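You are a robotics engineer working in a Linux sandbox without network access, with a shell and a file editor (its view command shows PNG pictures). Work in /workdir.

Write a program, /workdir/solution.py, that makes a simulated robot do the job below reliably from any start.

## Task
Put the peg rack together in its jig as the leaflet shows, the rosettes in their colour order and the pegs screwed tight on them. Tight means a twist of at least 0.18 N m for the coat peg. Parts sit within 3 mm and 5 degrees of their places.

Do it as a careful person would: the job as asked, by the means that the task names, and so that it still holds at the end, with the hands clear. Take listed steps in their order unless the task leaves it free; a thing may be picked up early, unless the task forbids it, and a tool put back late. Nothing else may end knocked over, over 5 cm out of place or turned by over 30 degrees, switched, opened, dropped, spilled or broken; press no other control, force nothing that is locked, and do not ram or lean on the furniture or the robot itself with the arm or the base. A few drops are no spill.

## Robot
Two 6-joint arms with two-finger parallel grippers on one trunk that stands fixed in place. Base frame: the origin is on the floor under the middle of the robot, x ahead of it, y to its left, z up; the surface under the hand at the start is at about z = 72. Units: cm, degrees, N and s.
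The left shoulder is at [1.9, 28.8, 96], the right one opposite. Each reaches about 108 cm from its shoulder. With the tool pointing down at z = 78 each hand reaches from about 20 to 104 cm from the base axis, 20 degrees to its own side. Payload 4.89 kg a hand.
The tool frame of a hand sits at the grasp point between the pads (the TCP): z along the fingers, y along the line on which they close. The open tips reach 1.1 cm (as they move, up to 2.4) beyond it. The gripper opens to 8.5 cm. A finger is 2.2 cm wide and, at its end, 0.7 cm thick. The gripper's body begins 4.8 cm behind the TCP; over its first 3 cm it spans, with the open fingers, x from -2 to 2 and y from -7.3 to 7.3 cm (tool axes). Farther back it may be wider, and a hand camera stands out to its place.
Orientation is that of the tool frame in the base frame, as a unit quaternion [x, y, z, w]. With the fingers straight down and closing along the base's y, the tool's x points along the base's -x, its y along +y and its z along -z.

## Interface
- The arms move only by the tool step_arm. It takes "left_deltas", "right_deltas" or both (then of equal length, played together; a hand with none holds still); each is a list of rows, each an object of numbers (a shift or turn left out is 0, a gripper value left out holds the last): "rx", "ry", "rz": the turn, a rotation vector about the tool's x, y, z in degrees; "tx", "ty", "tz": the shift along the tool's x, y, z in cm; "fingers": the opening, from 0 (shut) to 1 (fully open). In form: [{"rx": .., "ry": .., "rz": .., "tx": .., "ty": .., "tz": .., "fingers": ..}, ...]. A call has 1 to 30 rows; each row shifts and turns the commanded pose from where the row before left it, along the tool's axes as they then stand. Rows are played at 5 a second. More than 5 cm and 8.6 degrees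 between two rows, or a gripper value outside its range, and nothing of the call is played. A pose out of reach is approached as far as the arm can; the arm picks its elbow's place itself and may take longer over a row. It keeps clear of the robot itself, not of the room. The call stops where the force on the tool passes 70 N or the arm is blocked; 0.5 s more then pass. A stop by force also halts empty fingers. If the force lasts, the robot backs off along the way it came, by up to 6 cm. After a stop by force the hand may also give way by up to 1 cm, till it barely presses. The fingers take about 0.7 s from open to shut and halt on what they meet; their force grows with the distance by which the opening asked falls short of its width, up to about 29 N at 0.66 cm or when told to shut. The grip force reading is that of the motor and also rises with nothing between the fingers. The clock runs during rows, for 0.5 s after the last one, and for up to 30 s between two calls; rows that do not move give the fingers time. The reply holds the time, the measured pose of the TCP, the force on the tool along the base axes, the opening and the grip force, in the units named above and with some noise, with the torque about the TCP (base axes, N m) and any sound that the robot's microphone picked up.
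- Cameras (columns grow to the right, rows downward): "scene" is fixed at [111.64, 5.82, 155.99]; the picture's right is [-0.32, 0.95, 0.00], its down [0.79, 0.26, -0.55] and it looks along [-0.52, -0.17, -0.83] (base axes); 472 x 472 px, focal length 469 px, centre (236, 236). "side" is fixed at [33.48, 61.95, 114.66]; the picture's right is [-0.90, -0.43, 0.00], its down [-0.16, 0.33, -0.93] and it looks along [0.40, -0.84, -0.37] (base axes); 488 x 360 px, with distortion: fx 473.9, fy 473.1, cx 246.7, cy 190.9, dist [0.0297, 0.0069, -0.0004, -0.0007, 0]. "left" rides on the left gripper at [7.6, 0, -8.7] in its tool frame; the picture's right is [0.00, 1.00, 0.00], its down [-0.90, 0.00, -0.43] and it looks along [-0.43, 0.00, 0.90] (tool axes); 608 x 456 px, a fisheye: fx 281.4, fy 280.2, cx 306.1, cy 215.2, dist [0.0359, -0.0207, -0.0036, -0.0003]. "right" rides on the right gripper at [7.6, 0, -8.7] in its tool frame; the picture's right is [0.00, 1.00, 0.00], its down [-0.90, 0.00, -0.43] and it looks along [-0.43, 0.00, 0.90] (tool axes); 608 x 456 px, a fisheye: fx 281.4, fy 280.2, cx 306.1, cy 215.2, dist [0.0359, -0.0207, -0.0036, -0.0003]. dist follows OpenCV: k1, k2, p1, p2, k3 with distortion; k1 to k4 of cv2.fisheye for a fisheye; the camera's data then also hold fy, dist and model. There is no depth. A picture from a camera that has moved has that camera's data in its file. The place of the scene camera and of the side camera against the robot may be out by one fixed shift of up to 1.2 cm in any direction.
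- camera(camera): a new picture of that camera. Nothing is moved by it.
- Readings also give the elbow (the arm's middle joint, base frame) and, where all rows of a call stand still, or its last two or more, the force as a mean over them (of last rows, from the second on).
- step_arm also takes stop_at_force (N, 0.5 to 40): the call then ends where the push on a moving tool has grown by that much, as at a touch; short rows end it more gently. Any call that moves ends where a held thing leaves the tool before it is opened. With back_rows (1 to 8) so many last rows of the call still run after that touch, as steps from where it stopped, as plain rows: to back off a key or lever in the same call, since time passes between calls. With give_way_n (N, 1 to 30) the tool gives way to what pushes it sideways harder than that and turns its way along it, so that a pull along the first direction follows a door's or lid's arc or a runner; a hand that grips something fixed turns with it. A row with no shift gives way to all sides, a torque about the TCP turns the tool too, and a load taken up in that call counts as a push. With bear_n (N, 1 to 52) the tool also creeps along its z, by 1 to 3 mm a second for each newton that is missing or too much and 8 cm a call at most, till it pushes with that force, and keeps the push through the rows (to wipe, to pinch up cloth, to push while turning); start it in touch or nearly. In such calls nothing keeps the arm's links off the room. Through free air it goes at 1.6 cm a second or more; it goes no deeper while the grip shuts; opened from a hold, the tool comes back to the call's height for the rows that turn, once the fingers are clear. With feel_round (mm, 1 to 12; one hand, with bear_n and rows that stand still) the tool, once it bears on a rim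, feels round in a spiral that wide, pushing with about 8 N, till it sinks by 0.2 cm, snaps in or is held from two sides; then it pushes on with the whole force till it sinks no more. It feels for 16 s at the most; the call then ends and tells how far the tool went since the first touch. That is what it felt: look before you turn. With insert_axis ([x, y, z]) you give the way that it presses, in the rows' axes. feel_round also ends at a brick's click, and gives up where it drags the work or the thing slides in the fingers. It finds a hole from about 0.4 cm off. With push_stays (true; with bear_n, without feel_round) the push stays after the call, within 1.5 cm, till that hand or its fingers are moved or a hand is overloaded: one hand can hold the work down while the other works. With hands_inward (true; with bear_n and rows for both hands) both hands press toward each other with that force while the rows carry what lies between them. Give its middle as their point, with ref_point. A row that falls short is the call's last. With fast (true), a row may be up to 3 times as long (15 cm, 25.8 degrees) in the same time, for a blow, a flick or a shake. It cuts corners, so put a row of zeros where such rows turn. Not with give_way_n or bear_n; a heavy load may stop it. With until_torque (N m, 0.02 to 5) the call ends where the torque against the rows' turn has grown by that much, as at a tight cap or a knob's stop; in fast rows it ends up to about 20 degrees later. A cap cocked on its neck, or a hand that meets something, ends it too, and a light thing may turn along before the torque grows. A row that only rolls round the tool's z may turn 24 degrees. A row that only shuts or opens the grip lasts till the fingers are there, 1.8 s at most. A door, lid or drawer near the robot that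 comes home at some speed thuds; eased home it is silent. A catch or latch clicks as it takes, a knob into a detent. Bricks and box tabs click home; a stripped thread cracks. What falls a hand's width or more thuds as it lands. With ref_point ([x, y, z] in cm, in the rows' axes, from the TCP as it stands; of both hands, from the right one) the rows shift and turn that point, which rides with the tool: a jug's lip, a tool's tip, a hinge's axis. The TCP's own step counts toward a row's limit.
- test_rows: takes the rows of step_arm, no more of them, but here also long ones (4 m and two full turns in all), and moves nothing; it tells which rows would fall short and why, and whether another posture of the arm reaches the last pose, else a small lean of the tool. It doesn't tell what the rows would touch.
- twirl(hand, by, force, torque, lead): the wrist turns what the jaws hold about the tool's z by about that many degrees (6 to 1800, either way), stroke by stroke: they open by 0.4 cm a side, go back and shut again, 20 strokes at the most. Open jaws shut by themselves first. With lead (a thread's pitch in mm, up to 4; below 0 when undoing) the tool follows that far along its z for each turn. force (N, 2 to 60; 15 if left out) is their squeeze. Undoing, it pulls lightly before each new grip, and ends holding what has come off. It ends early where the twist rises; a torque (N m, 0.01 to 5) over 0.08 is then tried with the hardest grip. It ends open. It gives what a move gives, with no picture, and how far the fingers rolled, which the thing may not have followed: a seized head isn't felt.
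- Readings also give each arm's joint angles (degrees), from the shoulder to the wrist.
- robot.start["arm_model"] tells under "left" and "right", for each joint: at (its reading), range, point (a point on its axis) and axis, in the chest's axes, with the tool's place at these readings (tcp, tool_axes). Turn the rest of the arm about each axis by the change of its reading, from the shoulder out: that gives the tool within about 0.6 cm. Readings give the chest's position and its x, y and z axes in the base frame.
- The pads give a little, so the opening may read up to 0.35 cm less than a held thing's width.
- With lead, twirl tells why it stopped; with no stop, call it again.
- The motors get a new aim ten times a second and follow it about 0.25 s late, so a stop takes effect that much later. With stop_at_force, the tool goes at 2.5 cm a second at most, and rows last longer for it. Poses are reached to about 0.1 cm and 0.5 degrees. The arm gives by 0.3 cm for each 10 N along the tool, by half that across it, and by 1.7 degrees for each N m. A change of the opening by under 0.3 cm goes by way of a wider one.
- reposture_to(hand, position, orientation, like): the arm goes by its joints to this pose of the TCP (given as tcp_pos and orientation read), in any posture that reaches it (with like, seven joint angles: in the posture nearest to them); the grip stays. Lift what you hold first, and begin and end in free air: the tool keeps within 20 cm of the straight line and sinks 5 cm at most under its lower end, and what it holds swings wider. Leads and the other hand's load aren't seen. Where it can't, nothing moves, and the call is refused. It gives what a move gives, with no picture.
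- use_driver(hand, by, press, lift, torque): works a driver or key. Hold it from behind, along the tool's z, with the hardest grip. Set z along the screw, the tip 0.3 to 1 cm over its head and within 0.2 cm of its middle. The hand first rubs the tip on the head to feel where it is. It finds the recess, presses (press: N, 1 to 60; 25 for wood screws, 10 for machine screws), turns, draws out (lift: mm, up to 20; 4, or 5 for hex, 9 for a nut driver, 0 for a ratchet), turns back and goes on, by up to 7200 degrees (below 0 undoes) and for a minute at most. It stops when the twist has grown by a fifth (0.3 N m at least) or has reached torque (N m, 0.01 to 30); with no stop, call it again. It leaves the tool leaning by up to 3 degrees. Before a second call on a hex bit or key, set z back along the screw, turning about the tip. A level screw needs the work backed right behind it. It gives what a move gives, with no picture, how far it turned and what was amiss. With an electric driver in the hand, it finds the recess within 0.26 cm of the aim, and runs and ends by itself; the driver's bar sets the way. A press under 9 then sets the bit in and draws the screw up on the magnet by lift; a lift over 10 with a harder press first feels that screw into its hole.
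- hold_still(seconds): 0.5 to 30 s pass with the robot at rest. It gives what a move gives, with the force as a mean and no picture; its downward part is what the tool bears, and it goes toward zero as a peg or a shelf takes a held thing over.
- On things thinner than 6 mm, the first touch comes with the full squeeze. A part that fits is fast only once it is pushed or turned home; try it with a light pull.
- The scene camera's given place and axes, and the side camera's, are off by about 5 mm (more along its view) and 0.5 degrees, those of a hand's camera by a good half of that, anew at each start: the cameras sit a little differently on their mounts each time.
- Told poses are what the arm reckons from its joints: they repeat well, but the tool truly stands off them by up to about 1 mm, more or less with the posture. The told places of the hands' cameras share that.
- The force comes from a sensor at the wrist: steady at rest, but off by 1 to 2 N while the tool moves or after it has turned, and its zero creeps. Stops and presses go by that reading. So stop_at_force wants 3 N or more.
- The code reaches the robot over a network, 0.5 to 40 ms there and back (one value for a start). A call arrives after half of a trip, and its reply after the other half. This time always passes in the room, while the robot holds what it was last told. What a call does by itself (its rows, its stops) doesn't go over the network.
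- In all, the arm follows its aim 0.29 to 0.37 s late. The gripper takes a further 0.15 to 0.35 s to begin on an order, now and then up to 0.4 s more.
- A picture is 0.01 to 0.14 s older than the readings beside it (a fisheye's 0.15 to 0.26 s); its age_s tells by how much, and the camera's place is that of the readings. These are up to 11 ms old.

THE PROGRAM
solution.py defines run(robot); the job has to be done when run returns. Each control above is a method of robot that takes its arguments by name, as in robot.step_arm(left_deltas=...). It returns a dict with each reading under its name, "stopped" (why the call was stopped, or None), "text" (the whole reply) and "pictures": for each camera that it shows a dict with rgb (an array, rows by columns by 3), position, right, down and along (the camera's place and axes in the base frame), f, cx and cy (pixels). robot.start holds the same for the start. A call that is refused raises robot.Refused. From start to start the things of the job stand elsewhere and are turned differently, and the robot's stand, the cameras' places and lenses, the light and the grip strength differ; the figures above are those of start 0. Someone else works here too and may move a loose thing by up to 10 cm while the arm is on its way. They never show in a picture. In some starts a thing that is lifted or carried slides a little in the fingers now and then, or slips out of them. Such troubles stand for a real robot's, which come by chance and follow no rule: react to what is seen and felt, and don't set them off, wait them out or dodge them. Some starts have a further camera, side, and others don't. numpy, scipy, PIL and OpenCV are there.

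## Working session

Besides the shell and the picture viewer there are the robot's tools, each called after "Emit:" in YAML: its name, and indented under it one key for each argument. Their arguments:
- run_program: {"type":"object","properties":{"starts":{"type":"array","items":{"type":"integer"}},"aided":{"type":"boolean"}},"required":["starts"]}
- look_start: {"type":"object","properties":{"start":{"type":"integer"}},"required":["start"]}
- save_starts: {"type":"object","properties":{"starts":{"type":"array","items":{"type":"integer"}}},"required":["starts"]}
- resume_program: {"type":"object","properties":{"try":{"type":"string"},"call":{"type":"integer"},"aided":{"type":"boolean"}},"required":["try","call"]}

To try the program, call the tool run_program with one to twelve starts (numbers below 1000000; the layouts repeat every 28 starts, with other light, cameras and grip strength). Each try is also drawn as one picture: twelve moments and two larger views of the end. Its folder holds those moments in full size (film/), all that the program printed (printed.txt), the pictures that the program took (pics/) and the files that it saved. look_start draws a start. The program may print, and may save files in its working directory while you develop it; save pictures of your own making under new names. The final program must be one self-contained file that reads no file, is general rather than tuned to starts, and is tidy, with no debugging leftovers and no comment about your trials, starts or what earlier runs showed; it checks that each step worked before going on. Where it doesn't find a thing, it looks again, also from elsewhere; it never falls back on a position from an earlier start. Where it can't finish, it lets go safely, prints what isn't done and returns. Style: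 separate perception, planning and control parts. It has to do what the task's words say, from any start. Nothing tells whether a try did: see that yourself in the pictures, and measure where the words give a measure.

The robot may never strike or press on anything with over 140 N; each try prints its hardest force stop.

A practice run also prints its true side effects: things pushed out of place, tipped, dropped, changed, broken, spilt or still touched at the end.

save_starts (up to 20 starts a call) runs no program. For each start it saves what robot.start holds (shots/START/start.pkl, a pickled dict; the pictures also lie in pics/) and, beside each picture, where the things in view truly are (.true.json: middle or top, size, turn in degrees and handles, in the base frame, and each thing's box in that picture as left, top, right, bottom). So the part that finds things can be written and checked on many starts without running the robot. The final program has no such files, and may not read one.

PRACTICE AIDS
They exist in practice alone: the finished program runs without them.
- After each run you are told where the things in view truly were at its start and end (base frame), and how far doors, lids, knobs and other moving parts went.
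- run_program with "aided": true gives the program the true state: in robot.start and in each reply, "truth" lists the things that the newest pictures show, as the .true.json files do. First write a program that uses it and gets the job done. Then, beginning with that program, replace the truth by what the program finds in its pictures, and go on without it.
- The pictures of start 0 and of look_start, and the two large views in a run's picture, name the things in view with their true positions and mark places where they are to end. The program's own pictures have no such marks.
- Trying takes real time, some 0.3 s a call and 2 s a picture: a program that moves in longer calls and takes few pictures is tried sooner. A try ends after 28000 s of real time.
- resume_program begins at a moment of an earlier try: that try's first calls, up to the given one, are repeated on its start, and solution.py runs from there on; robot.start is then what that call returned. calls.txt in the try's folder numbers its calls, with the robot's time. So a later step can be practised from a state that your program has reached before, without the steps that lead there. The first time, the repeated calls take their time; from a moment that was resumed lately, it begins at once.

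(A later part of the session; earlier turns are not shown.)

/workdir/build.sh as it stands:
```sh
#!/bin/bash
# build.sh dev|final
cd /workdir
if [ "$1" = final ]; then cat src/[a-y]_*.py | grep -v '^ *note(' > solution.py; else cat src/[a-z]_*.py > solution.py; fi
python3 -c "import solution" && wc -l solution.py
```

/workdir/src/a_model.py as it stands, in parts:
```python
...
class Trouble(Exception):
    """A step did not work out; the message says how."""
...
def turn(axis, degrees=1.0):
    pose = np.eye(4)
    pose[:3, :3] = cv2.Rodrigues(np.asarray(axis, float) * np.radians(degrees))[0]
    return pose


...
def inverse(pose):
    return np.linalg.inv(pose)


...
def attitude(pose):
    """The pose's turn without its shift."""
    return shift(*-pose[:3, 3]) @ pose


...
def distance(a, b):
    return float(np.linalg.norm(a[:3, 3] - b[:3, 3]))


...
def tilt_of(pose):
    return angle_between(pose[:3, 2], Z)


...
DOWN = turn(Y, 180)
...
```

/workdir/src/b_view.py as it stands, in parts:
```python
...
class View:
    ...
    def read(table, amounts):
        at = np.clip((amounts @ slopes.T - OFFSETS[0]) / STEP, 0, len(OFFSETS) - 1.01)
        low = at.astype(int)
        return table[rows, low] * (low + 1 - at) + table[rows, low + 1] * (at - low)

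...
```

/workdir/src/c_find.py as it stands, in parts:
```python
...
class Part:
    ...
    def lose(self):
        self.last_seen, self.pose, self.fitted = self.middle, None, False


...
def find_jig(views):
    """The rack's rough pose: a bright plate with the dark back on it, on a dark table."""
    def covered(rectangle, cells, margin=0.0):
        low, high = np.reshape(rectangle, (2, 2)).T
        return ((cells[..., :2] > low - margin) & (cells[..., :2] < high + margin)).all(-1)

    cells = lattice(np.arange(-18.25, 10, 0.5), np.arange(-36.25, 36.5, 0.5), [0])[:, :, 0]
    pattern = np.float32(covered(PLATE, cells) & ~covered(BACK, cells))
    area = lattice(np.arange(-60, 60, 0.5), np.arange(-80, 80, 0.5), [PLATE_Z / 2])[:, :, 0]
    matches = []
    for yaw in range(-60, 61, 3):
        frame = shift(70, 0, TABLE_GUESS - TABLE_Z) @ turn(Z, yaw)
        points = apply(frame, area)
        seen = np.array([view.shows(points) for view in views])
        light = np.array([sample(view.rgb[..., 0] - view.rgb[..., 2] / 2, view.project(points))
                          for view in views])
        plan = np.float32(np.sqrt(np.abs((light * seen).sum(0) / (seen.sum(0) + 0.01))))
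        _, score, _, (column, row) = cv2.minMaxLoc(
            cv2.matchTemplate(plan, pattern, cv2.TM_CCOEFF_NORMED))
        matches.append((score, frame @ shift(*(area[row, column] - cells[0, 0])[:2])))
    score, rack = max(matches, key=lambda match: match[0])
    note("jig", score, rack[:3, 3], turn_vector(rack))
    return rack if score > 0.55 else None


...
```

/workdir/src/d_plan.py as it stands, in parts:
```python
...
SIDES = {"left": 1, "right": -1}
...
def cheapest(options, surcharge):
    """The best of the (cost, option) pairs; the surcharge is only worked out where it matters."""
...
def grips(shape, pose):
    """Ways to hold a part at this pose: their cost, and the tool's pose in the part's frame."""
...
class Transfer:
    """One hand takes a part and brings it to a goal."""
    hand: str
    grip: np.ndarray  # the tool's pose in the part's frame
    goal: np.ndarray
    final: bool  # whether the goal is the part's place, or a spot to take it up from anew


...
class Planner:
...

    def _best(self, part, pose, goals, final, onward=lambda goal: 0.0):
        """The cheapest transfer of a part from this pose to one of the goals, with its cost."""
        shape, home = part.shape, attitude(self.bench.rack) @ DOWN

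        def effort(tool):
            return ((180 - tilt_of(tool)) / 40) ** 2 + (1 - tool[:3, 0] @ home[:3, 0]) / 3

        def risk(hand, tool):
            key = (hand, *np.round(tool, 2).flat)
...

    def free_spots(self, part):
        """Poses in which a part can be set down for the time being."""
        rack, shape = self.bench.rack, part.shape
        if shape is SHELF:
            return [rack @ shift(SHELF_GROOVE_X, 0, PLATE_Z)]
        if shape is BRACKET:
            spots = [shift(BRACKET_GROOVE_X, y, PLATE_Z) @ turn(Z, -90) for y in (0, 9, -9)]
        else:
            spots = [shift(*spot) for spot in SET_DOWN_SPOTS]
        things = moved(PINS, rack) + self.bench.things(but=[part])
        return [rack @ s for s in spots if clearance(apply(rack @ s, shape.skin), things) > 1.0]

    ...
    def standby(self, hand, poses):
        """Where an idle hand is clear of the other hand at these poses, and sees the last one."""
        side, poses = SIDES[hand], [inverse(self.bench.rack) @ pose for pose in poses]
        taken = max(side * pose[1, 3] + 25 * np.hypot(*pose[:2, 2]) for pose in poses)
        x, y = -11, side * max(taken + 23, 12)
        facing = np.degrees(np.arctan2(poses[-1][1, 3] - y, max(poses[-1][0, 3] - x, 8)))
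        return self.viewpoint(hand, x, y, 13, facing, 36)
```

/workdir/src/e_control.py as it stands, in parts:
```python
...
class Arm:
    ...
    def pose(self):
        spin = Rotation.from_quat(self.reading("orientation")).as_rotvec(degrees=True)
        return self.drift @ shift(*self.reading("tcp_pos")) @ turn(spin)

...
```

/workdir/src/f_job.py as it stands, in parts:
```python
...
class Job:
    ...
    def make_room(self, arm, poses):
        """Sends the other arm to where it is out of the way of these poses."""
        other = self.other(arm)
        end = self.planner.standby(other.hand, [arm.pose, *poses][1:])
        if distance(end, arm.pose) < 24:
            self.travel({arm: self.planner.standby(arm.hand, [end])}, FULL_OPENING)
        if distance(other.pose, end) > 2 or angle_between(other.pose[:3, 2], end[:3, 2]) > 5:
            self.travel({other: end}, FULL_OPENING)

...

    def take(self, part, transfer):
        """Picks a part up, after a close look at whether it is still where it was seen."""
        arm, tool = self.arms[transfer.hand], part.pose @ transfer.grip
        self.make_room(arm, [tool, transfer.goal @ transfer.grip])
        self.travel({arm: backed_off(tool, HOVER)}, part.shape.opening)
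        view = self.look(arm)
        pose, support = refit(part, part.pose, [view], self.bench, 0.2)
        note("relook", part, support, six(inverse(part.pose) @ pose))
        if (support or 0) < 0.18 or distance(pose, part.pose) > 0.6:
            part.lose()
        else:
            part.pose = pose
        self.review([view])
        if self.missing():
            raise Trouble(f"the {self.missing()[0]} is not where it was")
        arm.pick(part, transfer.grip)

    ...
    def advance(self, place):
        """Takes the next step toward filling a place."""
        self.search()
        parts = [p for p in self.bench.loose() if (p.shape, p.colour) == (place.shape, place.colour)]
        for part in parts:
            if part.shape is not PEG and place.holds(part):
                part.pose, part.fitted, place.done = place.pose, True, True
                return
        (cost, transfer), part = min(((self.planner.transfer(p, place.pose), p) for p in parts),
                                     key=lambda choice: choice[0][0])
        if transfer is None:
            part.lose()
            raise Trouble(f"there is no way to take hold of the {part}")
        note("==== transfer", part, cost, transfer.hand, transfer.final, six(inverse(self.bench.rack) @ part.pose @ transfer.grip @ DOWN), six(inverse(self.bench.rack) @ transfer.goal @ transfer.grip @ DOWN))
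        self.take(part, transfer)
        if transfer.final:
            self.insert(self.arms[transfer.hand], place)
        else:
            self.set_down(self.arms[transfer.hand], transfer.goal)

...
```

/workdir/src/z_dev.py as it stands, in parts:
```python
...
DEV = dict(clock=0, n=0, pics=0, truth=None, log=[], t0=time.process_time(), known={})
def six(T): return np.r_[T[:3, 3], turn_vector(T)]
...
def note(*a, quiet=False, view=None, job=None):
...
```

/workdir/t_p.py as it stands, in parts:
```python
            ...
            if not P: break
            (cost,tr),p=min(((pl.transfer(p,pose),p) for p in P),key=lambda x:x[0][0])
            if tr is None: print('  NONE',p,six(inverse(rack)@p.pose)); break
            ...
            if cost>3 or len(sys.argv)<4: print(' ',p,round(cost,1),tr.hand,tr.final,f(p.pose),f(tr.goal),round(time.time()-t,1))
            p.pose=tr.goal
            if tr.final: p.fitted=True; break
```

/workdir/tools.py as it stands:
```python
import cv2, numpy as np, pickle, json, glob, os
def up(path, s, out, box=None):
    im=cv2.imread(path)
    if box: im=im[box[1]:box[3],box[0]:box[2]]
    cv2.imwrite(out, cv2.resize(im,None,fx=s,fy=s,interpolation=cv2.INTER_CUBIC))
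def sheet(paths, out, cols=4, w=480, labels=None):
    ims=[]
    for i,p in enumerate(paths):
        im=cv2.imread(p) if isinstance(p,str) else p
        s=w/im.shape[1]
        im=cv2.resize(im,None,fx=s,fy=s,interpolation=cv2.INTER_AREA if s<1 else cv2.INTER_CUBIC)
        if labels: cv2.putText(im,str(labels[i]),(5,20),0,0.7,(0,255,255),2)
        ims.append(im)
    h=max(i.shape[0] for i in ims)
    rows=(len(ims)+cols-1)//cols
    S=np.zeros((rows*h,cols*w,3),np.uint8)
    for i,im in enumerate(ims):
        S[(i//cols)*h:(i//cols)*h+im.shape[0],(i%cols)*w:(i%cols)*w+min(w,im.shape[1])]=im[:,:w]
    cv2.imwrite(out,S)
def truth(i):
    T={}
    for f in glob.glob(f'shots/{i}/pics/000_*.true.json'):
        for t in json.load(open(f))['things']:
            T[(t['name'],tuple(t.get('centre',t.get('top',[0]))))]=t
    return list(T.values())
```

View /workdir/start0/pics/000_scene.png

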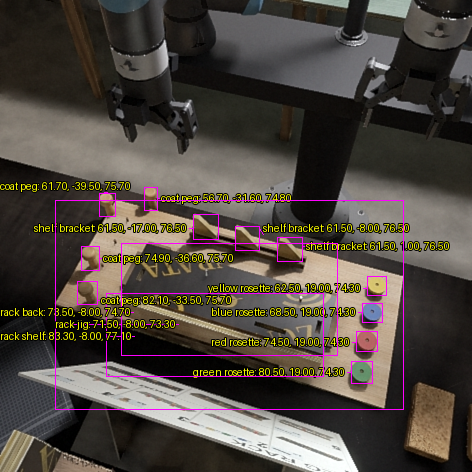

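```bash
cd /workdir && python3 - <<'E'
import re
s=open('src/d_plan.py').read()
a=s.index("    def _best(self"); b=s.index("    def free_spots")
s=s[:a]+'''    def _best(self, part, pose, goals, final):
        """The cheapest transfer of a part from this pose to one of the (cost, goal) pairs."""
        shape, home = part.shape, attitude(self.bench.rack) @ DOWN
        spins = [turn(Z, spin) for spin in (range(0, 360, 30) if shape.round else (0,))]
        goals = [(cost + distance(pose, goal) / 30, goal @ spin) for cost, goal in goals for spin in spins]

        def effort(tools, side):
            lean = np.degrees(np.arccos(np.clip(-tools[..., 2, 2], -1, 1)))
            return ((lean / 40) ** 2 + (1 - tools[..., :3, 0] @ home[:3, 0]) / 3
                    - side * (tools[..., 1, 3] - self.bench.rack[1, 3]) / 100)

        def risk(hand, tool):
            key = (hand, part, (np.round(tool, 2) + 0.0).tobytes())
            if key not in self.known:
                self.known[key] = self.risk(hand, tool, shape.opening, part)
            return self.known[key]

        def surcharge(transfer):
            cost = risk(transfer.hand, pose @ transfer.grip)
            return cost if cost == np.inf else cost + risk(transfer.hand, transfer.goal @ transfer.grip)

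        options = []
        for (cost, grip), (hand, side) in itertools.product(grips(shape, pose), SIDES.items()):
            taking = pose @ grip
            if not goals or tilt_of(taking) < 110 or (final and shape.round and tilt_of(grip) < 179):
                continue
            facing = turn(Z, shape.round * np.degrees(np.arctan2(grip[0, 1], grip[1, 1])))
            ends = np.array([goal for _, goal in goals]) @ facing
            totals = cost + effort(taking, side) + effort(ends @ grip, side) + [c for c, _ in goals]
            options += [(total, Transfer(hand, part, grip, end, final)) for total, end in zip(totals, ends)]
        return cheapest(options, surcharge)

    def transfer(self, parts, place):
        """The next transfer that brings one of the parts toward a place, or None."""
        self.known = {}
        choices = [self._best(part, part.pose, [(0, place)], True) for part in parts]
        if min(cost for cost, _ in choices) > 5:
            for part in parts:
                spots = [(3 + self._best(part, spot, [(0, place)], True)[0], spot)
                         for spot in self.free_spots(part)]
                choices.append(self._best(part, part.pose, spots, False))
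        note("costs", np.array([cost for cost, _ in choices]), quiet=True)
        self.cost = min(cost for cost, _ in choices)  # DEV
        return min(choices, key=lambda choice: choice[0])[1]

'''+s[b:]
s=s.replace("    hand: str\n    grip:","    hand: str\n    part: Part\n    grip:")
open('src/d_plan.py','w').write(s)
s=open('src/f_job.py').read()
a=s.index("        (cost, transfer), part = min("); b=s.index("        if transfer.final:")
s=s[:a]+'''        transfer = self.planner.transfer(parts, place.pose)
        if transfer is None:
            for part in parts:
                part.lose()
            raise Trouble(f"there is no way to take hold of a {parts[0]}")
        note("==== transfer", transfer.part, self.planner.cost, transfer.hand, transfer.final, six(inverse(self.bench.rack) @ transfer.part.pose @ transfer.grip @ DOWN), six(inverse(self.bench.rack) @ transfer.goal @ transfer.grip @ DOWN))
        self.take(transfer)
'''+s[b:]
s=s.replace('''    def take(self, part, transfer):
        """Picks a part up, after a close look at whether it is still where it was seen."""
        arm, tool = self.arms[transfer.hand], part.pose @ transfer.grip''','''    def take(self, transfer):
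        """Picks a part up, after a close look at whether it is still where it was seen."""
        arm, part = self.arms[transfer.hand], transfer.part
        tool = part.pose @ transfer.grip''')
s=s.replace("[arm.pose, *poses][1:]","poses")
open('src/f_job.py','w').write(s)
s=open('t_p.py').read()
s=s.replace("(cost,tr),p=min(((pl.transfer(p,pose),p) for p in P),key=lambda x:x[0][0])","tr=pl.transfer(P,pose); cost=pl.cost; p=tr.part if tr else P[0]")
s=s.replace("p.pose=tr.goal\n","oh=[h for h in SIDES if h!=tr.hand][0]\n            try: pl.standby(oh,[p.pose@tr.grip,tr.goal@tr.grip])\n            except Trouble as e: print('  STANDBY',e)\n            p.pose=tr.goal\n")
open('t_p.py','w').write(s)
s=open('build.sh').read()
s=s.replace("grep -v '^ *note('","grep -v -e '^ *note(' -e '# DEV$'")
open('build.sh','w').write(s)
E
./build.sh dev; export OMP_NUM_THREADS=1; time python3 t_p.py 12 3 5
```

```text
1629 solution.py
jig 0.75 [63.75  1.75 74.7 ] [0. 0. 0.]
12 [63.5  2. ] 4.743962287902832
  peg 6.9 right False [-19 -37   0   9  -9  90] [ -7 -30   3   0  70   0] 6.2
jig 0.64 [82.75  1.75 74.7 ] [0. 0. 0.]
3 [83.5  2. ] 4.454070329666138
  blue rosette 5.2 left False [-5 27  2  0  0  0] [ 1 -3  2  0  0  0] 3.7
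  peg 3.1 left True [-10 -20   4   0   0   0] [-3 14  6  0  0  0] 2.7
  shelf 5.7 left True [ 10   6   6 -19  19  89] [  4   6   6 -19  19  89] 2.6
jig 0.73 [73.75 -3.75 74.7 ] [0. 0. 0.]
5 [73.5 -3. ] 4.949597358703613
  peg 7.7 right False [ -6 -36   0  20 -20  88] [ -7 -31   3  18  68 -26] 6.5
real	0m41.392s
user	0m40.195s
sys	0m0.076s
```

```bash
cd /workdir && export OMP_NUM_THREADS=1; (python3 t_p.py $(seq 0 13) > tmp/p1.txt 2>&1 &) ; python3 t_p.py $(seq 14 27) > tmp/p2.txt 2>&1; sleep 15; cat tmp/p1.txt tmp/p2.txt | cut -c1-110 | paste -sd' ' | sed 's/jig/\njig/g; s/  */ /g'
```

```text
jig 0.71 [72.75 11.75 74.7 ] [0. 0. 0.] 14 [73.5 12. ] 4.801174879074097 
jig 0.74 [73.25 -2.75 74.7 ] [0. 0. 0.] 15 [73.5 -3. ] 4.545360088348389 
jig 0.7 [78.75 5.75 74.7 ] [0. 0. 0.] 16 [78.5 7. ] 4.430503845214844 
jig 0.65 [68.25 6.75 74.7 ] [0. 0. 0.] 17 [68.5 7. ] 4.492747783660889 
jig 0.7 [68.75 11.75 74.7 ] [0. 0. 0.] 18 [68.5 12. ] 4.557969808578491 
jig 0.7 [73.75 6.75 74.7 ] [0. 0. 0.] 19 [73.5 7. ] 4.639338731765747 
jig 0.66 [82.75 -8.25 74.7 ] [0. 0. 0.] 20 [83.5 -8. ] 4.66599702835083 blue rosette 5.2 left False [-5 27 2 0 0 0] [ 1 10 2 0 0 0] 3.1 green rosette 5.0 left False [ 7 27 2 0 0 -15] [ 1 10 2 0 0 0] 3.0 peg 6.7 right False [ 5 -37 0 10 -10 90] [ -8 -25 3 36 63 -52] 8.6 shelf 4.4 right True [ 10 -4 6 19 19 -89] [ 4 -4 6 19 19 -89] 2.3 
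jig 0.77 [68.75 -8.25 74.7 ] [0. 0. 0.] 21 [68.5 -8. ] 5.334996938705444 peg 6.3 right False [ -6 -37 0 10 -10 90] [ -7 -30 3 0 70 0] 3.3 
jig 0.69 [63.25 6.75 74.7 ] [0. 0. 0.] 22 [63.5 7. ] 4.66506290435791 NONE peg [ 15.7 -18.7 -2.7 0. 0. 0. ] 
jig 0.63 [68.34 1.84 74.7 ] [ 0. 0. -3.] 23 [68.5 2. ] 4.578109264373779 
jig 0.57 [82.75 -3.25 74.7 ] [0. 0. 0.] 24 [83.5 -3. ] 4.336372137069702 blue rosette 5.2 left False [-5 27 2 0 0 0] [1 3 2 0 0 0] 3.6 peg 5.9 right False [-10 -24 4 0 0 0] [1 3 6 0 0 0] 17.8 shelf 5.5 right True [ 10 -6 6 19 19 -89] [ 4 -6 6 19 19 -89] 2.6 
jig 0.76 [68.25 6.75 74.7 ] [0. 0. 0.] 25 [68.5 7. ] 5.105618238449097 
jig 0.62 [63.75 -3.75 74.7 ] [0. 0. 0.] 26 [63.5 -3. ] 4.696106910705566 peg 7.7 right False [ 3 -37 0 20 -20 88] [ 5 -31 3 18 68 -26] 6.4 
jig 0.69 [72.75 1.25 74.7 ] [0. 0. 0.] 27 [73.5 2. ] 5.2812700271606445 peg 6.4 right False [ -7 -37 0 10 -10 90] [ -7 -24 3 18 68 -26] 4.2
```

```bash
cd /workdir && sleep 5; cat tmp/p1.txt | cut -c1-110 | paste -sd' ' | sed 's/jig/\njig/g; s/  */ /g'; python3 - <<'E'
from tools import *
for t in truth(22): print(t['name'],t.get('centre'),t.get('size'),t.get('tilt'))
E
```

```text
red rosette [64.5, 34.0, 74.3] [3.6, 3.6, 0.8] 0
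yellow rosette [52.5, 34.0, 74.3] [3.6, 3.6, 0.8] 0
green rosette [70.5, 34.0, 74.3] [3.6, 3.6, 0.8] 0
blue rosette [58.5, 34.0, 74.3] [3.6, 3.6, 0.8] 0
shelf bracket [51.5, 16.0, 76.5] [4.8, 0.9, 7.2] 0
shelf bracket [51.5, 7.0, 76.5] [4.8, 0.9, 7.2] 0
shelf bracket [51.5, -2.0, 76.5] [4.8, 0.9, 7.2] 0
rack shelf [73.3, 7.0, 77.1] [39.0, 0.9, 8.4] 0
coat peg [50.9, -15.4, 75.7] [2.8, 2.8, 5.6] 0
coat peg [53.5, -20.9, 75.7] [2.8, 2.8, 5.6] 0
coat peg [65.7, -23.6, 75.7] [2.8, 2.8, 5.6] 0
coat peg [79.2, -11.7, 74.8] [2.8, 2.8, 5.6] 0
rack back [63.5, 7.0, 74.7] [40.0, 12.0, 3.6] 0
rack jig [61.5, 7.0, 73.3] [64.0, 27.0, 2.7] 0
sanding block [75.0, 46.5, 73.5] [11.0, 6.2, 3.0] 0
pump head [105.5, 38.1, 96.6] [2.2, 2.2, 12.2] 90
```

View /workdir/shots/22/pics/000_scene.png

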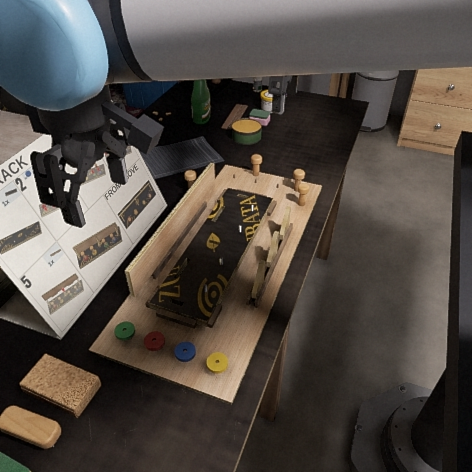

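```bash
cd /workdir && sed -i 's/score > 0.55/score > 0.45/' src/c_find.py && ./build.sh dev; export OMP_NUM_THREADS=1; nohup setsid python3 -u t_p.py $(seq 0 13) > tmp/p1.txt 2>&1 &
```

```text
1629 solution.py
```

Emit:
run_program:
  starts: [0,3,12,22]
  aided: true

```text
start 0: the program ran to its end; ended at 746 s after 379 calls; force stops 0; side effects: none; picture: runs/010_start0/film.png
truly, at the start (base frame, cm): red rosette middle [74.5, 19.0, 74.3], turned -90.0 degrees; yellow rosette middle [62.5, 19.0, 74.3], turned -90.0 degrees; green rosette middle [80.5, 19.0, 74.3], turned -90.0 degrees; blue rosette middle [68.5, 19.0, 74.3], turned -90.0 degrees; shelf bracket middle [61.5, 1.0, 76.5], turned -90.0 degrees; shelf bracket middle [61.5, -8.0, 76.5], turned -90.0 degrees; shelf bracket middle [61.5, -17.0, 76.5], turned -90.0 degrees; rack shelf middle [83.3, -8.0, 77.1], turned -90.0 degrees; coat peg middle [61.7, -39.5, 75.7], turned 100.0 degrees; coat peg middle [74.9, -36.6, 75.7], turned -34.0 degrees; coat peg middle [56.7, -31.6, 74.8], turned 90.0 degrees; coat peg middle [82.1, -33.5, 75.7], turned -86.0 degrees; rack back middle [73.5, -8.0, 74.7], turned -90.0 degrees; rack jig middle [71.5, -8.0, 73.3], turned -90.0 degrees
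truly, at the end (base frame, cm): red rosette middle [70.7, 5.4, 75.1], turned -90.0 degrees; yellow rosette middle [70.7, -2.6, 75.1], turned 91.0 degrees; green rosette middle [70.7, -13.7, 75.1], turned -90.0 degrees; blue rosette middle [70.6, -21.7, 75.1], turned 90.0 degrees; shelf bracket middle [74.6, 9.8, 76.9], turned 0.0 degrees; shelf bracket middle [74.7, -8.2, 76.9], turned 0.0 degrees; shelf bracket middle [74.6, -26.1, 76.9], turned -1.0 degrees; rack shelf middle [77.6, -8.1, 77.5], turned -90.0 degrees; coat peg middle [70.6, -21.6, 78.3], turned 81.0 degrees; coat peg middle [70.6, -2.6, 78.3], turned -56.0 degrees; coat peg middle [70.6, 5.4, 78.3], turned 72.0 degrees; coat peg middle [70.6, -13.6, 78.3], turned -111.0 degrees; sanding block middle [85.0, 31.5, 73.5], turned -2.0 degrees; small scrubbing brush middle [84.5, 39.3, 73.7], turned 2.0 degrees; tin of wax middle [85.5, -58.0, 74.0], turned -90.0 degrees; rack back middle [73.4, -8.1, 74.7], turned -90.0 degrees
truly, parts that move: mist button slides from 0 (shut) to 5 (open) mm: -0 at the start, -0 to -0 on the way, -0 at the end
67 673s] seat felt [-0.1  -0.11  0.02  0.03  0.87  0.04]
[344 p68 676s] look right 0.62 [ 0.01  0.03 -0.03]
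[345 p69 676s] look left 0.59 [0.01 0.01 0.02]
[345 p69 676s] placed bracket 0.49 [-0.06 -0.15  0.01 -0.81  0.06 -0.63] | true-believed [-0.02  0.08  0.  ] tilt 0
[345 p69 676s] ==== transfer bracket 0.7 right True [-11.99  -9.8    4.6    0.    -0.   -89.78] [  2.05 -18.     5.    -0.    -0.    -0.  ]
[349 p70 687s] look right 0.61 [-0.01  0.07 -0.07]
[349 p70 687s] relook bracket 0.5 [-0.11 -0.04  0.    0.   -0.   -0.39] | true-believed [-0.03  0.08  0.01] tilt 0
[352 p70 691s] gripped bracket 0.91 [-0.03 -0.02 -0.02 -0.   -0.16  0.21]
[355 p71 697s] look right 0.58 [0.05 0.19 0.03]
[356 p72 697s] look left 0.49 [ 0.01 -0.01 -0.  ]
[356 p72 697s] held bracket 0.46 [ 0.1  -0.07  0.02  0.95  0.24 -0.01] | true-believed [-0.07 -0.13 -0.01] tilt 0
[356 p72 697s] held bracket 0.56 [ 0.17 -0.06 -0.02  0.95 -0.71 -0.03] | true-believed [-0.07 -0.13 -0.01] tilt 0
[358 p72 700s] seat touch True 1.26
[359 p72 718s] reply the right tool went since the first touch: [-0.19, -0.02, -0.08]
[359 p72 718s] seat felt [-0.21 -0.07 -0.05 -0.5  -0.47 -0.84]
[361 p73 721s] look right 0.55 [0.07 0.22 0.14]
[362 p74 721s] look left 0.49 [0.06 0.05 0.08]
[362 p74 721s] placed bracket 0.47 [-0.11  0.02  0.11 -0.58 -0.26 -0.75] | true-believed [-0.05 -0.07 -0.1 ] tilt 0
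[362 p74 721s] ==== transfer shelf 2.08 right True [  9.88  -2.57   5.8   -0.    -0.   -89.82] [  4.2  -2.6   6.2  -0.   -0.  -90. ]
[365 p75 726s] look right 0.73 [ 0.   -0.    0.09]
[365 p75 726s] relook shelf 0.39 [ 0.44 -0.    0.    0.    0.   -0.2 ] | true-believed [-0.2  -0.04  0.01] tilt 0
[368 p75 731s] gripped shelf 0.91 [ 0.02 -0.3   0.11  1.38 -0.08  0.04]
[371 p76 734s] look right 0.74 [0.05 0.   0.13]
[372 p77 734s] look left 0.57 [ 0.03 -0.02  0.06]
[372 p77 734s] held shelf 0.38 [-0.07 -0.01 -0.14  0.13  0.04  0.07] | true-believed [-0.05 -0.07  0.18] tilt 0
[374 p77 737s] seat touch True 1.23
[375 p77 740s] reply the right tool went since the first touch: [-0.03, -0.01, -1.22] | stopped in row 3 (right hand): it sank and bears again, or is held from two sides
[375 p77 740s] seat felt [-0.08 -0.02  0.01  0.45  0.38  0.15]
[377 p78 742s] look right 0.61 [0.06 0.   0.1 ]
[378 p79 742s] look left 0.59 [0.04 0.02 0.06]
[378 p79 742s] placed shelf 0.45 [-0.09 -0.06  0.06 -0.33  0.26  0.  ] | true-believed [-0.06  0.02 -0.05] tilt 0
[379 p79 746s] end
The rack is assembled.
cpu 69 clock 745.9 pics 79

start 3: the program ran to its end; ended at 1414 s after 879 calls; force stops 0; side effects: pr back was pushed out of place; picture: runs/010_start3/film.png
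truly, at the start (base frame, cm): red rosette middle [84.5, 29.0, 74.3], turned -90.0 degrees; yellow rosette middle [72.5, 29.0, 74.3], turned -90.0 degrees; green rosette middle [90.5, 29.0, 74.3], turned -90.0 degrees; blue rosette middle [78.5, 29.0, 74.3], turned -90.0 degrees; shelf bracket middle [71.5, 11.0, 76.5], turned -90.0 degrees; shelf bracket middle [71.5, 2.0, 76.5], turned -90.0 degrees; shelf bracket middle [71.5, -7.0, 76.5], turned -90.0 degrees; rack shelf middle [93.3, 2.0, 77.1], turned -90.0 degrees; coat peg middle [73.8, -18.3, 75.7], turned 55.0 degrees; coat peg middle [84.4, -30.9, 74.8], turned -131.0 degrees; coat peg middle [90.6, -26.9, 75.7], turned 60.0 degrees; coat peg middle [91.1, -36.0, 74.8], turned 67.0 degrees; rack jig middle [81.5, 2.0, 73.3], turned -90.0 degrees; rack back middle [83.5, 2.0, 74.7], turned -90.0 degrees; sanding block middle [95.0, 41.5, 73.5], turned -2.0 degrees
truly, at the end (base frame, cm): red rosette middle [78.5, 13.1, 76.3], turned -91.0 degrees; yellow rosette middle [78.4, 5.0, 76.3], turned -91.0 degrees; green rosette middle [78.3, -5.9, 76.3], turned -90.0 degrees; blue rosette middle [78.3, -13.9, 76.3], turned -90.0 degrees; shelf bracket middle [71.5, 5.2, 75.3], turned -90.0 degrees; shelf bracket middle [71.5, -3.8, 75.3], turned -90.0 degrees; shelf bracket middle [71.5, -12.5, 75.3], turned -90.0 degrees; rack shelf middle [93.3, 2.0, 77.1], turned -90.0 degrees; coat peg middle [78.5, 13.0, 79.5], turned 38.0 degrees; coat peg middle [78.4, -6.0, 79.6], turned -4.0 degrees; coat peg middle [78.5, 5.0, 79.6], turned 166.0 degrees; coat peg middle [80.3, -12.2, 78.7], turned 65.0 degrees; sanding block middle [95.0, 41.5, 73.5], turned -2.0 degrees; rack back middle [81.3, -0.5, 75.9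], turned -90.0 degrees; small scrubbing brush middle [94.5, 49.3, 73.7], turned 2.0 degrees; tin of wax middle [95.5, -48.0, 74.0], turned -90.0 degrees
truly, parts that move: mist button slides from 0 (shut) to 5 (open) mm: -0 at the start, -0 to -0 on the way, -0 at the end
3 1335s] look right 0.51 [ 0.05  0.02 -0.03]
[831 p284 1339s] look left 0.49 [-0.01 -0.02  0.03]
[832 p285 1339s] look right 0.51 [0.02 0.05 0.  ]
[834 p286 1342s] look left 0.32 [ 0.01 -0.06  0.01]
[835 p287 1342s] look right 0.31 [-0.05  0.04  0.  ]
[837 p288 1346s] look left 0.39 [-0.04 -0.04 -0.01]
[838 p289 1346s] look right 0.42 [ 0.05 -0.   -0.  ]
[840 p290 1349s] look left 0.42 [ 0.03 -0.03  0.02]
[841 p291 1349s] look right 0.42 [ 0.1   0.03 -0.04]
[841 p291 1349s] find bracket 0.23 [-12.33  -0.4    3.63] 6.52
Trouble: not found: bracket.
[841 p291 1349s] trouble not found: bracket
[844 p292 1361s] look left 0.43 [ 0.22 -0.01  0.02]
[846 p293 1363s] look left 0.41 [-0.04 -0.02  0.  ]
[848 p294 1365s] look left 0.49 [-0.01 -0.03 -0.03]
[848 p294 1365s] gone? bracket 0.08 [-12.04   4.44   2.23]
[848 p294 1365s] gone? bracket 0.19 [-12.04   4.44   2.23]
[848 p294 1365s] gone? bracket 0.05 [-11.95  -4.06   1.76]
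[848 p294 1365s] gone? bracket 0.17 [-11.95  -4.06   1.76]
[848 p294 1365s] find bracket 0.29 [-8.8  -1.27  1.47] 23.86
[848 p294 1365s] find bracket 0.28 [-8.72 -4.33  1.69] 23.4
[848 p294 1365s] find bracket 0.27 [-8.71 -4.92  1.75] 21.26
[848 p294 1365s] find bracket 0.24 [-8.65 -5.72  1.73] 19.73
[850 p295 1372s] look left 0.46 [0.07 0.01 0.03]
[851 p296 1372s] look right 0.45 [ 0.12  0.07 -0.01]
[853 p297 1374s] look left 0.46 [ 0.03 -0.04  0.  ]
[854 p298 1374s] look right 0.49 [ 0.09  0.01 -0.01]
[856 p299 1377s] look left 0.49 [ 0.03 -0.08 -0.  ]
[857 p300 1377s] look right 0.51 [-0.06  0.04  0.05]
[859 p301 1380s] look left 0.39 [ 0.03 -0.09  0.04]
[860 p302 1380s] look right 0.47 [ 0.01 -0.   -0.02]
[862 p303 1382s] look left 0.29 [ 0.02 -0.03  0.02]
[863 p304 1382s] look right 0.27 [ 0.03  0.06 -0.03]
[865 p305 1392s] look left 0.5 [ 0.   -0.04 -0.  ]
[866 p306 1392s] look right 0.51 [ 0.04  0.01 -0.03]
[868 p307 1396s] look left 0.49 [0.   0.01 0.01]
[869 p308 1396s] look right 0.52 [0.02 0.04 0.  ]
[871 p309 1399s] look left 0.32 [ 0.   -0.07  0.02]
[872 p310 1399s] look right 0.31 [-0.06  0.05 -0.01]
[874 p311 1402s] look left 0.39 [-0.03 -0.03 -0.02]
[875 p312 1402s] look right 0.42 [ 0.04 -0.01 -0.01]
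[877 p313 1406s] look left 0.42 [ 0.03 -0.03 -0.  ]
[878 p314 1406s] look right 0.42 [ 0.07  0.03 -0.05]
Trouble: not found: bracket.
[878 p314 1406s] trouble not found: bracket
Giving up: the bracket could not be fitted.
[879 p314 1414s] end
Not done: peg, peg, peg, bracket, bracket, bracket, shelf.
cpu 294 clock 1414.3 pics 314

start 12: the program ran to its end; ended at 962 s after 567 calls; force stops 0; side effects: none; picture: runs/010_start12/film.png
truly, at the start (base frame, cm): red rosette middle [64.5, 29.0, 74.3], turned -90.0 degrees; yellow rosette middle [52.5, 29.0, 74.3], turned -90.0 degrees; green rosette middle [70.5, 29.0, 74.3], turned -90.0 degrees; blue rosette middle [58.5, 29.0, 74.3], turned -90.0 degrees; shelf bracket middle [51.5, 11.0, 76.5], turned -90.0 degrees; shelf bracket middle [51.5, 2.0, 76.5], turned -90.0 degrees; shelf bracket middle [51.5, -7.0, 76.5], turned -90.0 degrees; rack shelf middle [73.3, 2.0, 77.1], turned -90.0 degrees; coat peg middle [44.9, -32.6, 73.2], turned 0.0 degrees; coat peg middle [51.4, -19.8, 75.7], turned -100.0 degrees; coat peg middle [47.1, 0.2, 74.8], turned 81.0 degrees; coat peg middle [72.4, -29.3, 75.7], turned -154.0 degrees; rack back middle [63.5, 2.0, 74.7], turned -90.0 degrees; rack jig middle [61.5, 2.0, 73.3], turned -90.0 degrees; sanding block middle [75.0, 41.5, 73.5], turned -2.0 degrees; small scrubbing brush middle [74.5, 49.3, 73.7], turned 2.0 degrees
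truly, at the end (base frame, cm): red rosette middle [60.8, 15.4, 75.1], turned 91.0 degrees; yellow rosette middle [60.8, 7.4, 75.1], turned -92.0 degrees; green rosette middle [60.8, -3.6, 75.1], turned -91.0 degrees; blue rosette middle [60.8, -11.7, 75.1], turned -91.0 degrees; shelf bracket middle [64.7, 19.9, 76.9], turned 0.0 degrees; shelf bracket middle [64.8, 1.9, 76.9], turned 0.0 degrees; shelf bracket middle [64.7, -16.1, 76.9], turned 0.0 degrees; rack shelf middle [67.7, 1.9, 77.5], turned -90.0 degrees; coat peg middle [60.8, -11.6, 78.3], turned 57.0 degrees; coat peg middle [60.8, 7.4, 78.3], turned -120.0 degrees; coat peg middle [60.8, 15.4, 78.3], turned 59.0 degrees; coat peg middle [60.8, -3.6, 78.3], turned -175.0 degrees; sanding block middle [75.0, 41.5, 73.5], turned -2.0 degrees; small scrubbing brush middle [74.5, 49.3, 73.7], turned 2.0 degrees; tin of wax middle [75.5, -48.0, 74.0], turned -90.0 degrees; rack back middle [63.6, 1.9, 74.7], turned -90.0 degrees
[530 p63 897s] seat felt [-0.02 -0.04 -0.02  1.91 -0.3   0.4 ]
[532 p64 900s] look right 0.62 [-0.07  0.04 -0.01]
[533 p65 900s] look left 0.59 [0.01 0.07 0.1 ]
[533 p65 900s] placed bracket 0.48 [-0.08 -0.03  0.02  0.28 -0.24  0.56] | true-believed [ 0.12 -0.06  0.01] tilt 0
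[533 p65 900s] ==== transfer bracket 0.71 right True [-11.99  -9.75   4.6    0.    -0.   -90.32] [  2.05 -18.     5.     0.    -0.    -0.  ]
[537 p66 910s] look right 0.64 [-0.14  0.04 -0.  ]
[537 p66 910s] relook bracket 0.48 [ 0.02 -0.12  0.    0.   -0.   -0.01] | true-believed [-0.04 -0.04  0.03] tilt 0
[540 p66 915s] gripped bracket 0.91 [ 0.   -0.04  0.02 -0.08  0.08  0.19]
[543 p67 922s] look right 0.59 [-0.06  0.15  0.  ]
[544 p68 922s] look left 0.54 [-0.01  0.06  0.11]
[544 p68 922s] held bracket 0.44 [-0.02  0.05 -0.01  0.39 -0.04 -0.09] | true-believed [ 0.06 -0.12  0.01] tilt 0
[546 p68 924s] seat touch True 1.18
[547 p68 934s] reply the right tool went since the first touch: [-0.08, -0.19, -0.04] | stopped in row 3 (right hand): it sank and bears again, or is held from two sides
[547 p68 934s] seat felt [ 0.01  0.14 -0.07  2.47 -1.08 -0.07]
[549 p69 936s] look right 0.57 [-0.07  0.18 -0.01]
[550 p70 936s] look left 0.55 [-0.01  0.07  0.11]
[550 p70 936s] placed bracket 0.55 [-0.09  0.13  0.04  0.13 -0.45  0.04] | true-believed [ 0.04 -0.22 -0.01] tilt 0
[550 p70 936s] ==== transfer shelf 2.07 right True [  9.85  -2.64   5.8   -0.    -0.   -89.82] [  4.2  -2.6   6.2  -0.   -0.  -90. ]
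[553 p71 942s] look right 0.72 [-0.1  -0.01 -0.01]
[553 p71 942s] relook shelf 0.37 [-0.11 -0.    0.    0.    0.   -0.07] | true-believed [-0.07  0.03  0.03] tilt 0
[556 p71 947s] gripped shelf 0.91 [ 0.02  0.01 -0.01 -0.32 -0.16 -0.16]
[559 p72 949s] look right 0.73 [-0.06 -0.    0.04]
[560 p73 949s] look left 0.6 [-0.01  0.04  0.1 ]
[560 p73 949s] held shelf 0.4 [-0.04  0.04  0.01  0.45  0.11  0.3 ] | true-believed [ 0.1  -0.    0.06] tilt 0
[562 p73 952s] seat touch True 1.3
[563 p73 956s] reply the right tool went since the first touch: [-0.06, -0.01, -1.42] | stopped in row 3 (right hand): it sank and bears again, or is held from two sides
[563 p73 956s] seat felt [-0.07 -0.07 -0.2  -0.21  0.45 -0.22]
[565 p74 958s] look right 0.66 [-0.08 -0.01  0.05]
[566 p75 958s] look left 0.64 [-0.    0.1   0.11]
[566 p75 958s] placed shelf 0.45 [-0.06 -0.01  0.02  0.03  0.05  0.07] | true-believed [ 0.03 -0.09  0.01] tilt 0
[567 p75 962s] end
Not done: peg, peg, peg, peg.
cpu 84 clock 962.0 pics 75

start 22: the program ran to its end; ended at 1205 s after 762 calls; force stops 0; side effects: pr back was pushed out of place; picture: runs/010_start22/film.png
truly, at the start (base frame, cm): red rosette middle [64.5, 34.0, 74.3], turned -90.0 degrees; yellow rosette middle [52.5, 34.0, 74.3], turned -90.0 degrees; green rosette middle [70.5, 34.0, 74.3], turned -90.0 degrees; blue rosette middle [58.5, 34.0, 74.3], turned -90.0 degrees; shelf bracket middle [51.5, 16.0, 76.5], turned -90.0 degrees; shelf bracket middle [51.5, 7.0, 76.5], turned -90.0 degrees; shelf bracket middle [51.5, -2.0, 76.5], turned -90.0 degrees; rack shelf middle [73.3, 7.0, 77.1], turned -90.0 degrees; coat peg middle [50.9, -15.4, 75.7], turned 76.0 degrees; coat peg middle [53.5, -20.9, 75.7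], turned 38.0 degrees; coat peg middle [65.7, -23.6, 75.7], turned -32.0 degrees; coat peg middle [79.2, -11.7, 74.8], turned -2.0 degrees; rack back middle [63.5, 7.0, 74.7], turned -90.0 degrees; rack jig middle [61.5, 7.0, 73.3], turned -90.0 degrees; sanding block middle [75.0, 46.5, 73.5], turned -2.0 degrees; pump head middle [105.5, 38.1, 96.6], turned -91.0 degrees
truly, at the end (base frame, cm): red rosette middle [62.0, 18.1, 76.7], turned -109.0 degrees; yellow rosette middle [60.1, 10.3, 76.7], turned -106.0 degrees; green rosette middle [57.2, -0.3, 76.7], turned -105.0 degrees; blue rosette middle [55.3, -8.1, 76.7], turned -104.0 degrees; shelf bracket middle [51.6, 16.1, 76.5], turned -90.0 degrees; shelf bracket middle [51.6, 7.1, 76.5], turned -90.0 degrees; shelf bracket middle [51.5, -1.9, 76.5], turned -90.0 degrees; rack shelf middle [73.7, 7.1, 77.1], turned -90.0 degrees; coat peg middle [62.2, 18.1, 80.0], turned 56.0 degrees; coat peg middle [69.6, 0.5, 75.7], turned -65.0 degrees; coat peg middle [65.5, -7.4, 75.8], turned -34.0 degrees; coat peg middle [60.2, 10.3, 80.1], turned -145.0 degrees; sanding block middle [75.0, 46.5, 73.5], turned -2.0 degrees; rack back middle [61.4, 4.4, 76.2], turned -104.0 degrees; small scrubbing brush middle [74.5, 54.3, 73.7], turned 2.0 degrees; tin of wax middle [75.5, -43.0, 74.0], turned -90.0 degrees
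[695 p266 1103s] look left 0.5 [ 0.01 -0.16  0.05]
[696 p267 1103s] look right 0.5 [-0.02 -0.04  0.05]
[698 p268 1106s] look left 0.38 [-0.07 -0.15  0.06]
[699 p269 1106s] look right 0.36 [-0.02 -0.08  0.01]
[701 p270 1108s] look left 0.27 [-0.03 -0.14  0.06]
[702 p271 1108s] look right 0.3 [-0.02 -0.06  0.05]
[704 p272 1117s] look left 0.5 [-0.03 -0.15  0.07]
[705 p273 1117s] look right 0.51 [-0.03 -0.05  0.06]
[707 p274 1120s] look left 0.52 [-0.04 -0.12  0.08]
[708 p275 1120s] look right 0.48 [-0.03 -0.08  0.05]
[710 p276 1123s] look left 0.32 [-0.09 -0.15  0.05]
[711 p277 1123s] look right 0.3 [-0.06 -0.05  0.02]
[713 p278 1127s] look left 0.4 [-0.04 -0.14  0.05]
[714 p279 1127s] look right 0.43 [-0.04 -0.1   0.07]
[716 p280 1130s] look left 0.43 [-0.06 -0.16  0.07]
[717 p281 1130s] look right 0.42 [-0.04 -0.07  0.05]
Trouble: not found: peg, peg.
[717 p281 1130s] trouble not found: peg, peg
[720 p282 1142s] look left 0.43 [-0.04 -0.08  0.06]
[722 p283 1144s] look left 0.31 [-0.03 -0.15  0.1 ]
[724 p284 1146s] look left 0.26 [-0.06 -0.1   0.05]
[727 p285 1154s] look right 0.39 [-0.03 -0.09  0.05]
[729 p286 1156s] look right 0.24 [-0.06 -0.08  0.06]
[731 p287 1158s] look right 0.28 [-0.03 -0.07  0.04]
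[733 p288 1164s] look left 0.45 [ 0.07 -0.12  0.11]
[734 p289 1164s] look right 0.41 [ 0.08 -0.04  0.09]
[736 p290 1166s] look left 0.45 [-0.02 -0.16  0.06]
[737 p291 1166s] look right 0.49 [ 0.03 -0.05  0.08]
[739 p292 1169s] look left 0.5 [-0.01 -0.17  0.04]
[740 p293 1169s] look right 0.51 [-0.01 -0.06  0.04]
[742 p294 1171s] look left 0.37 [-0.08 -0.16  0.06]
[743 p295 1171s] look right 0.36 [-0.03 -0.08  0.01]
[745 p296 1174s] look left 0.27 [ 0.01 -0.19  0.04]
[746 p297 1174s] look right 0.29 [-0.06 -0.09  0.04]
[748 p298 1183s] look left 0.5 [ 0.   -0.15  0.07]
[749 p299 1183s] look right 0.51 [-0.03 -0.07  0.05]
[751 p300 1186s] look left 0.51 [-0.04 -0.14  0.07]
[752 p301 1186s] look right 0.48 [-0.04 -0.07  0.05]
[754 p302 1190s] look left 0.32 [-0.1  -0.15  0.06]
[755 p303 1190s] look right 0.3 [-0.05 -0.06  0.03]
[757 p304 1193s] look left 0.4 [-0.07 -0.14  0.05]
[758 p305 1193s] look right 0.42 [-0.05 -0.1   0.07]
[760 p306 1196s] look left 0.43 [-0.04 -0.15  0.08]
[761 p307 1196s] look right 0.42 [-0.04 -0.07  0.05]
Trouble: not found: peg, peg.
[761 p307 1196s] trouble not found: peg, peg
Giving up: the peg could not be fitted.
[762 p307 1205s] end
Not done: peg, peg, peg, peg, bracket, bracket, bracket, shelf.
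cpu 278 clock 1205.3 pics 307
```

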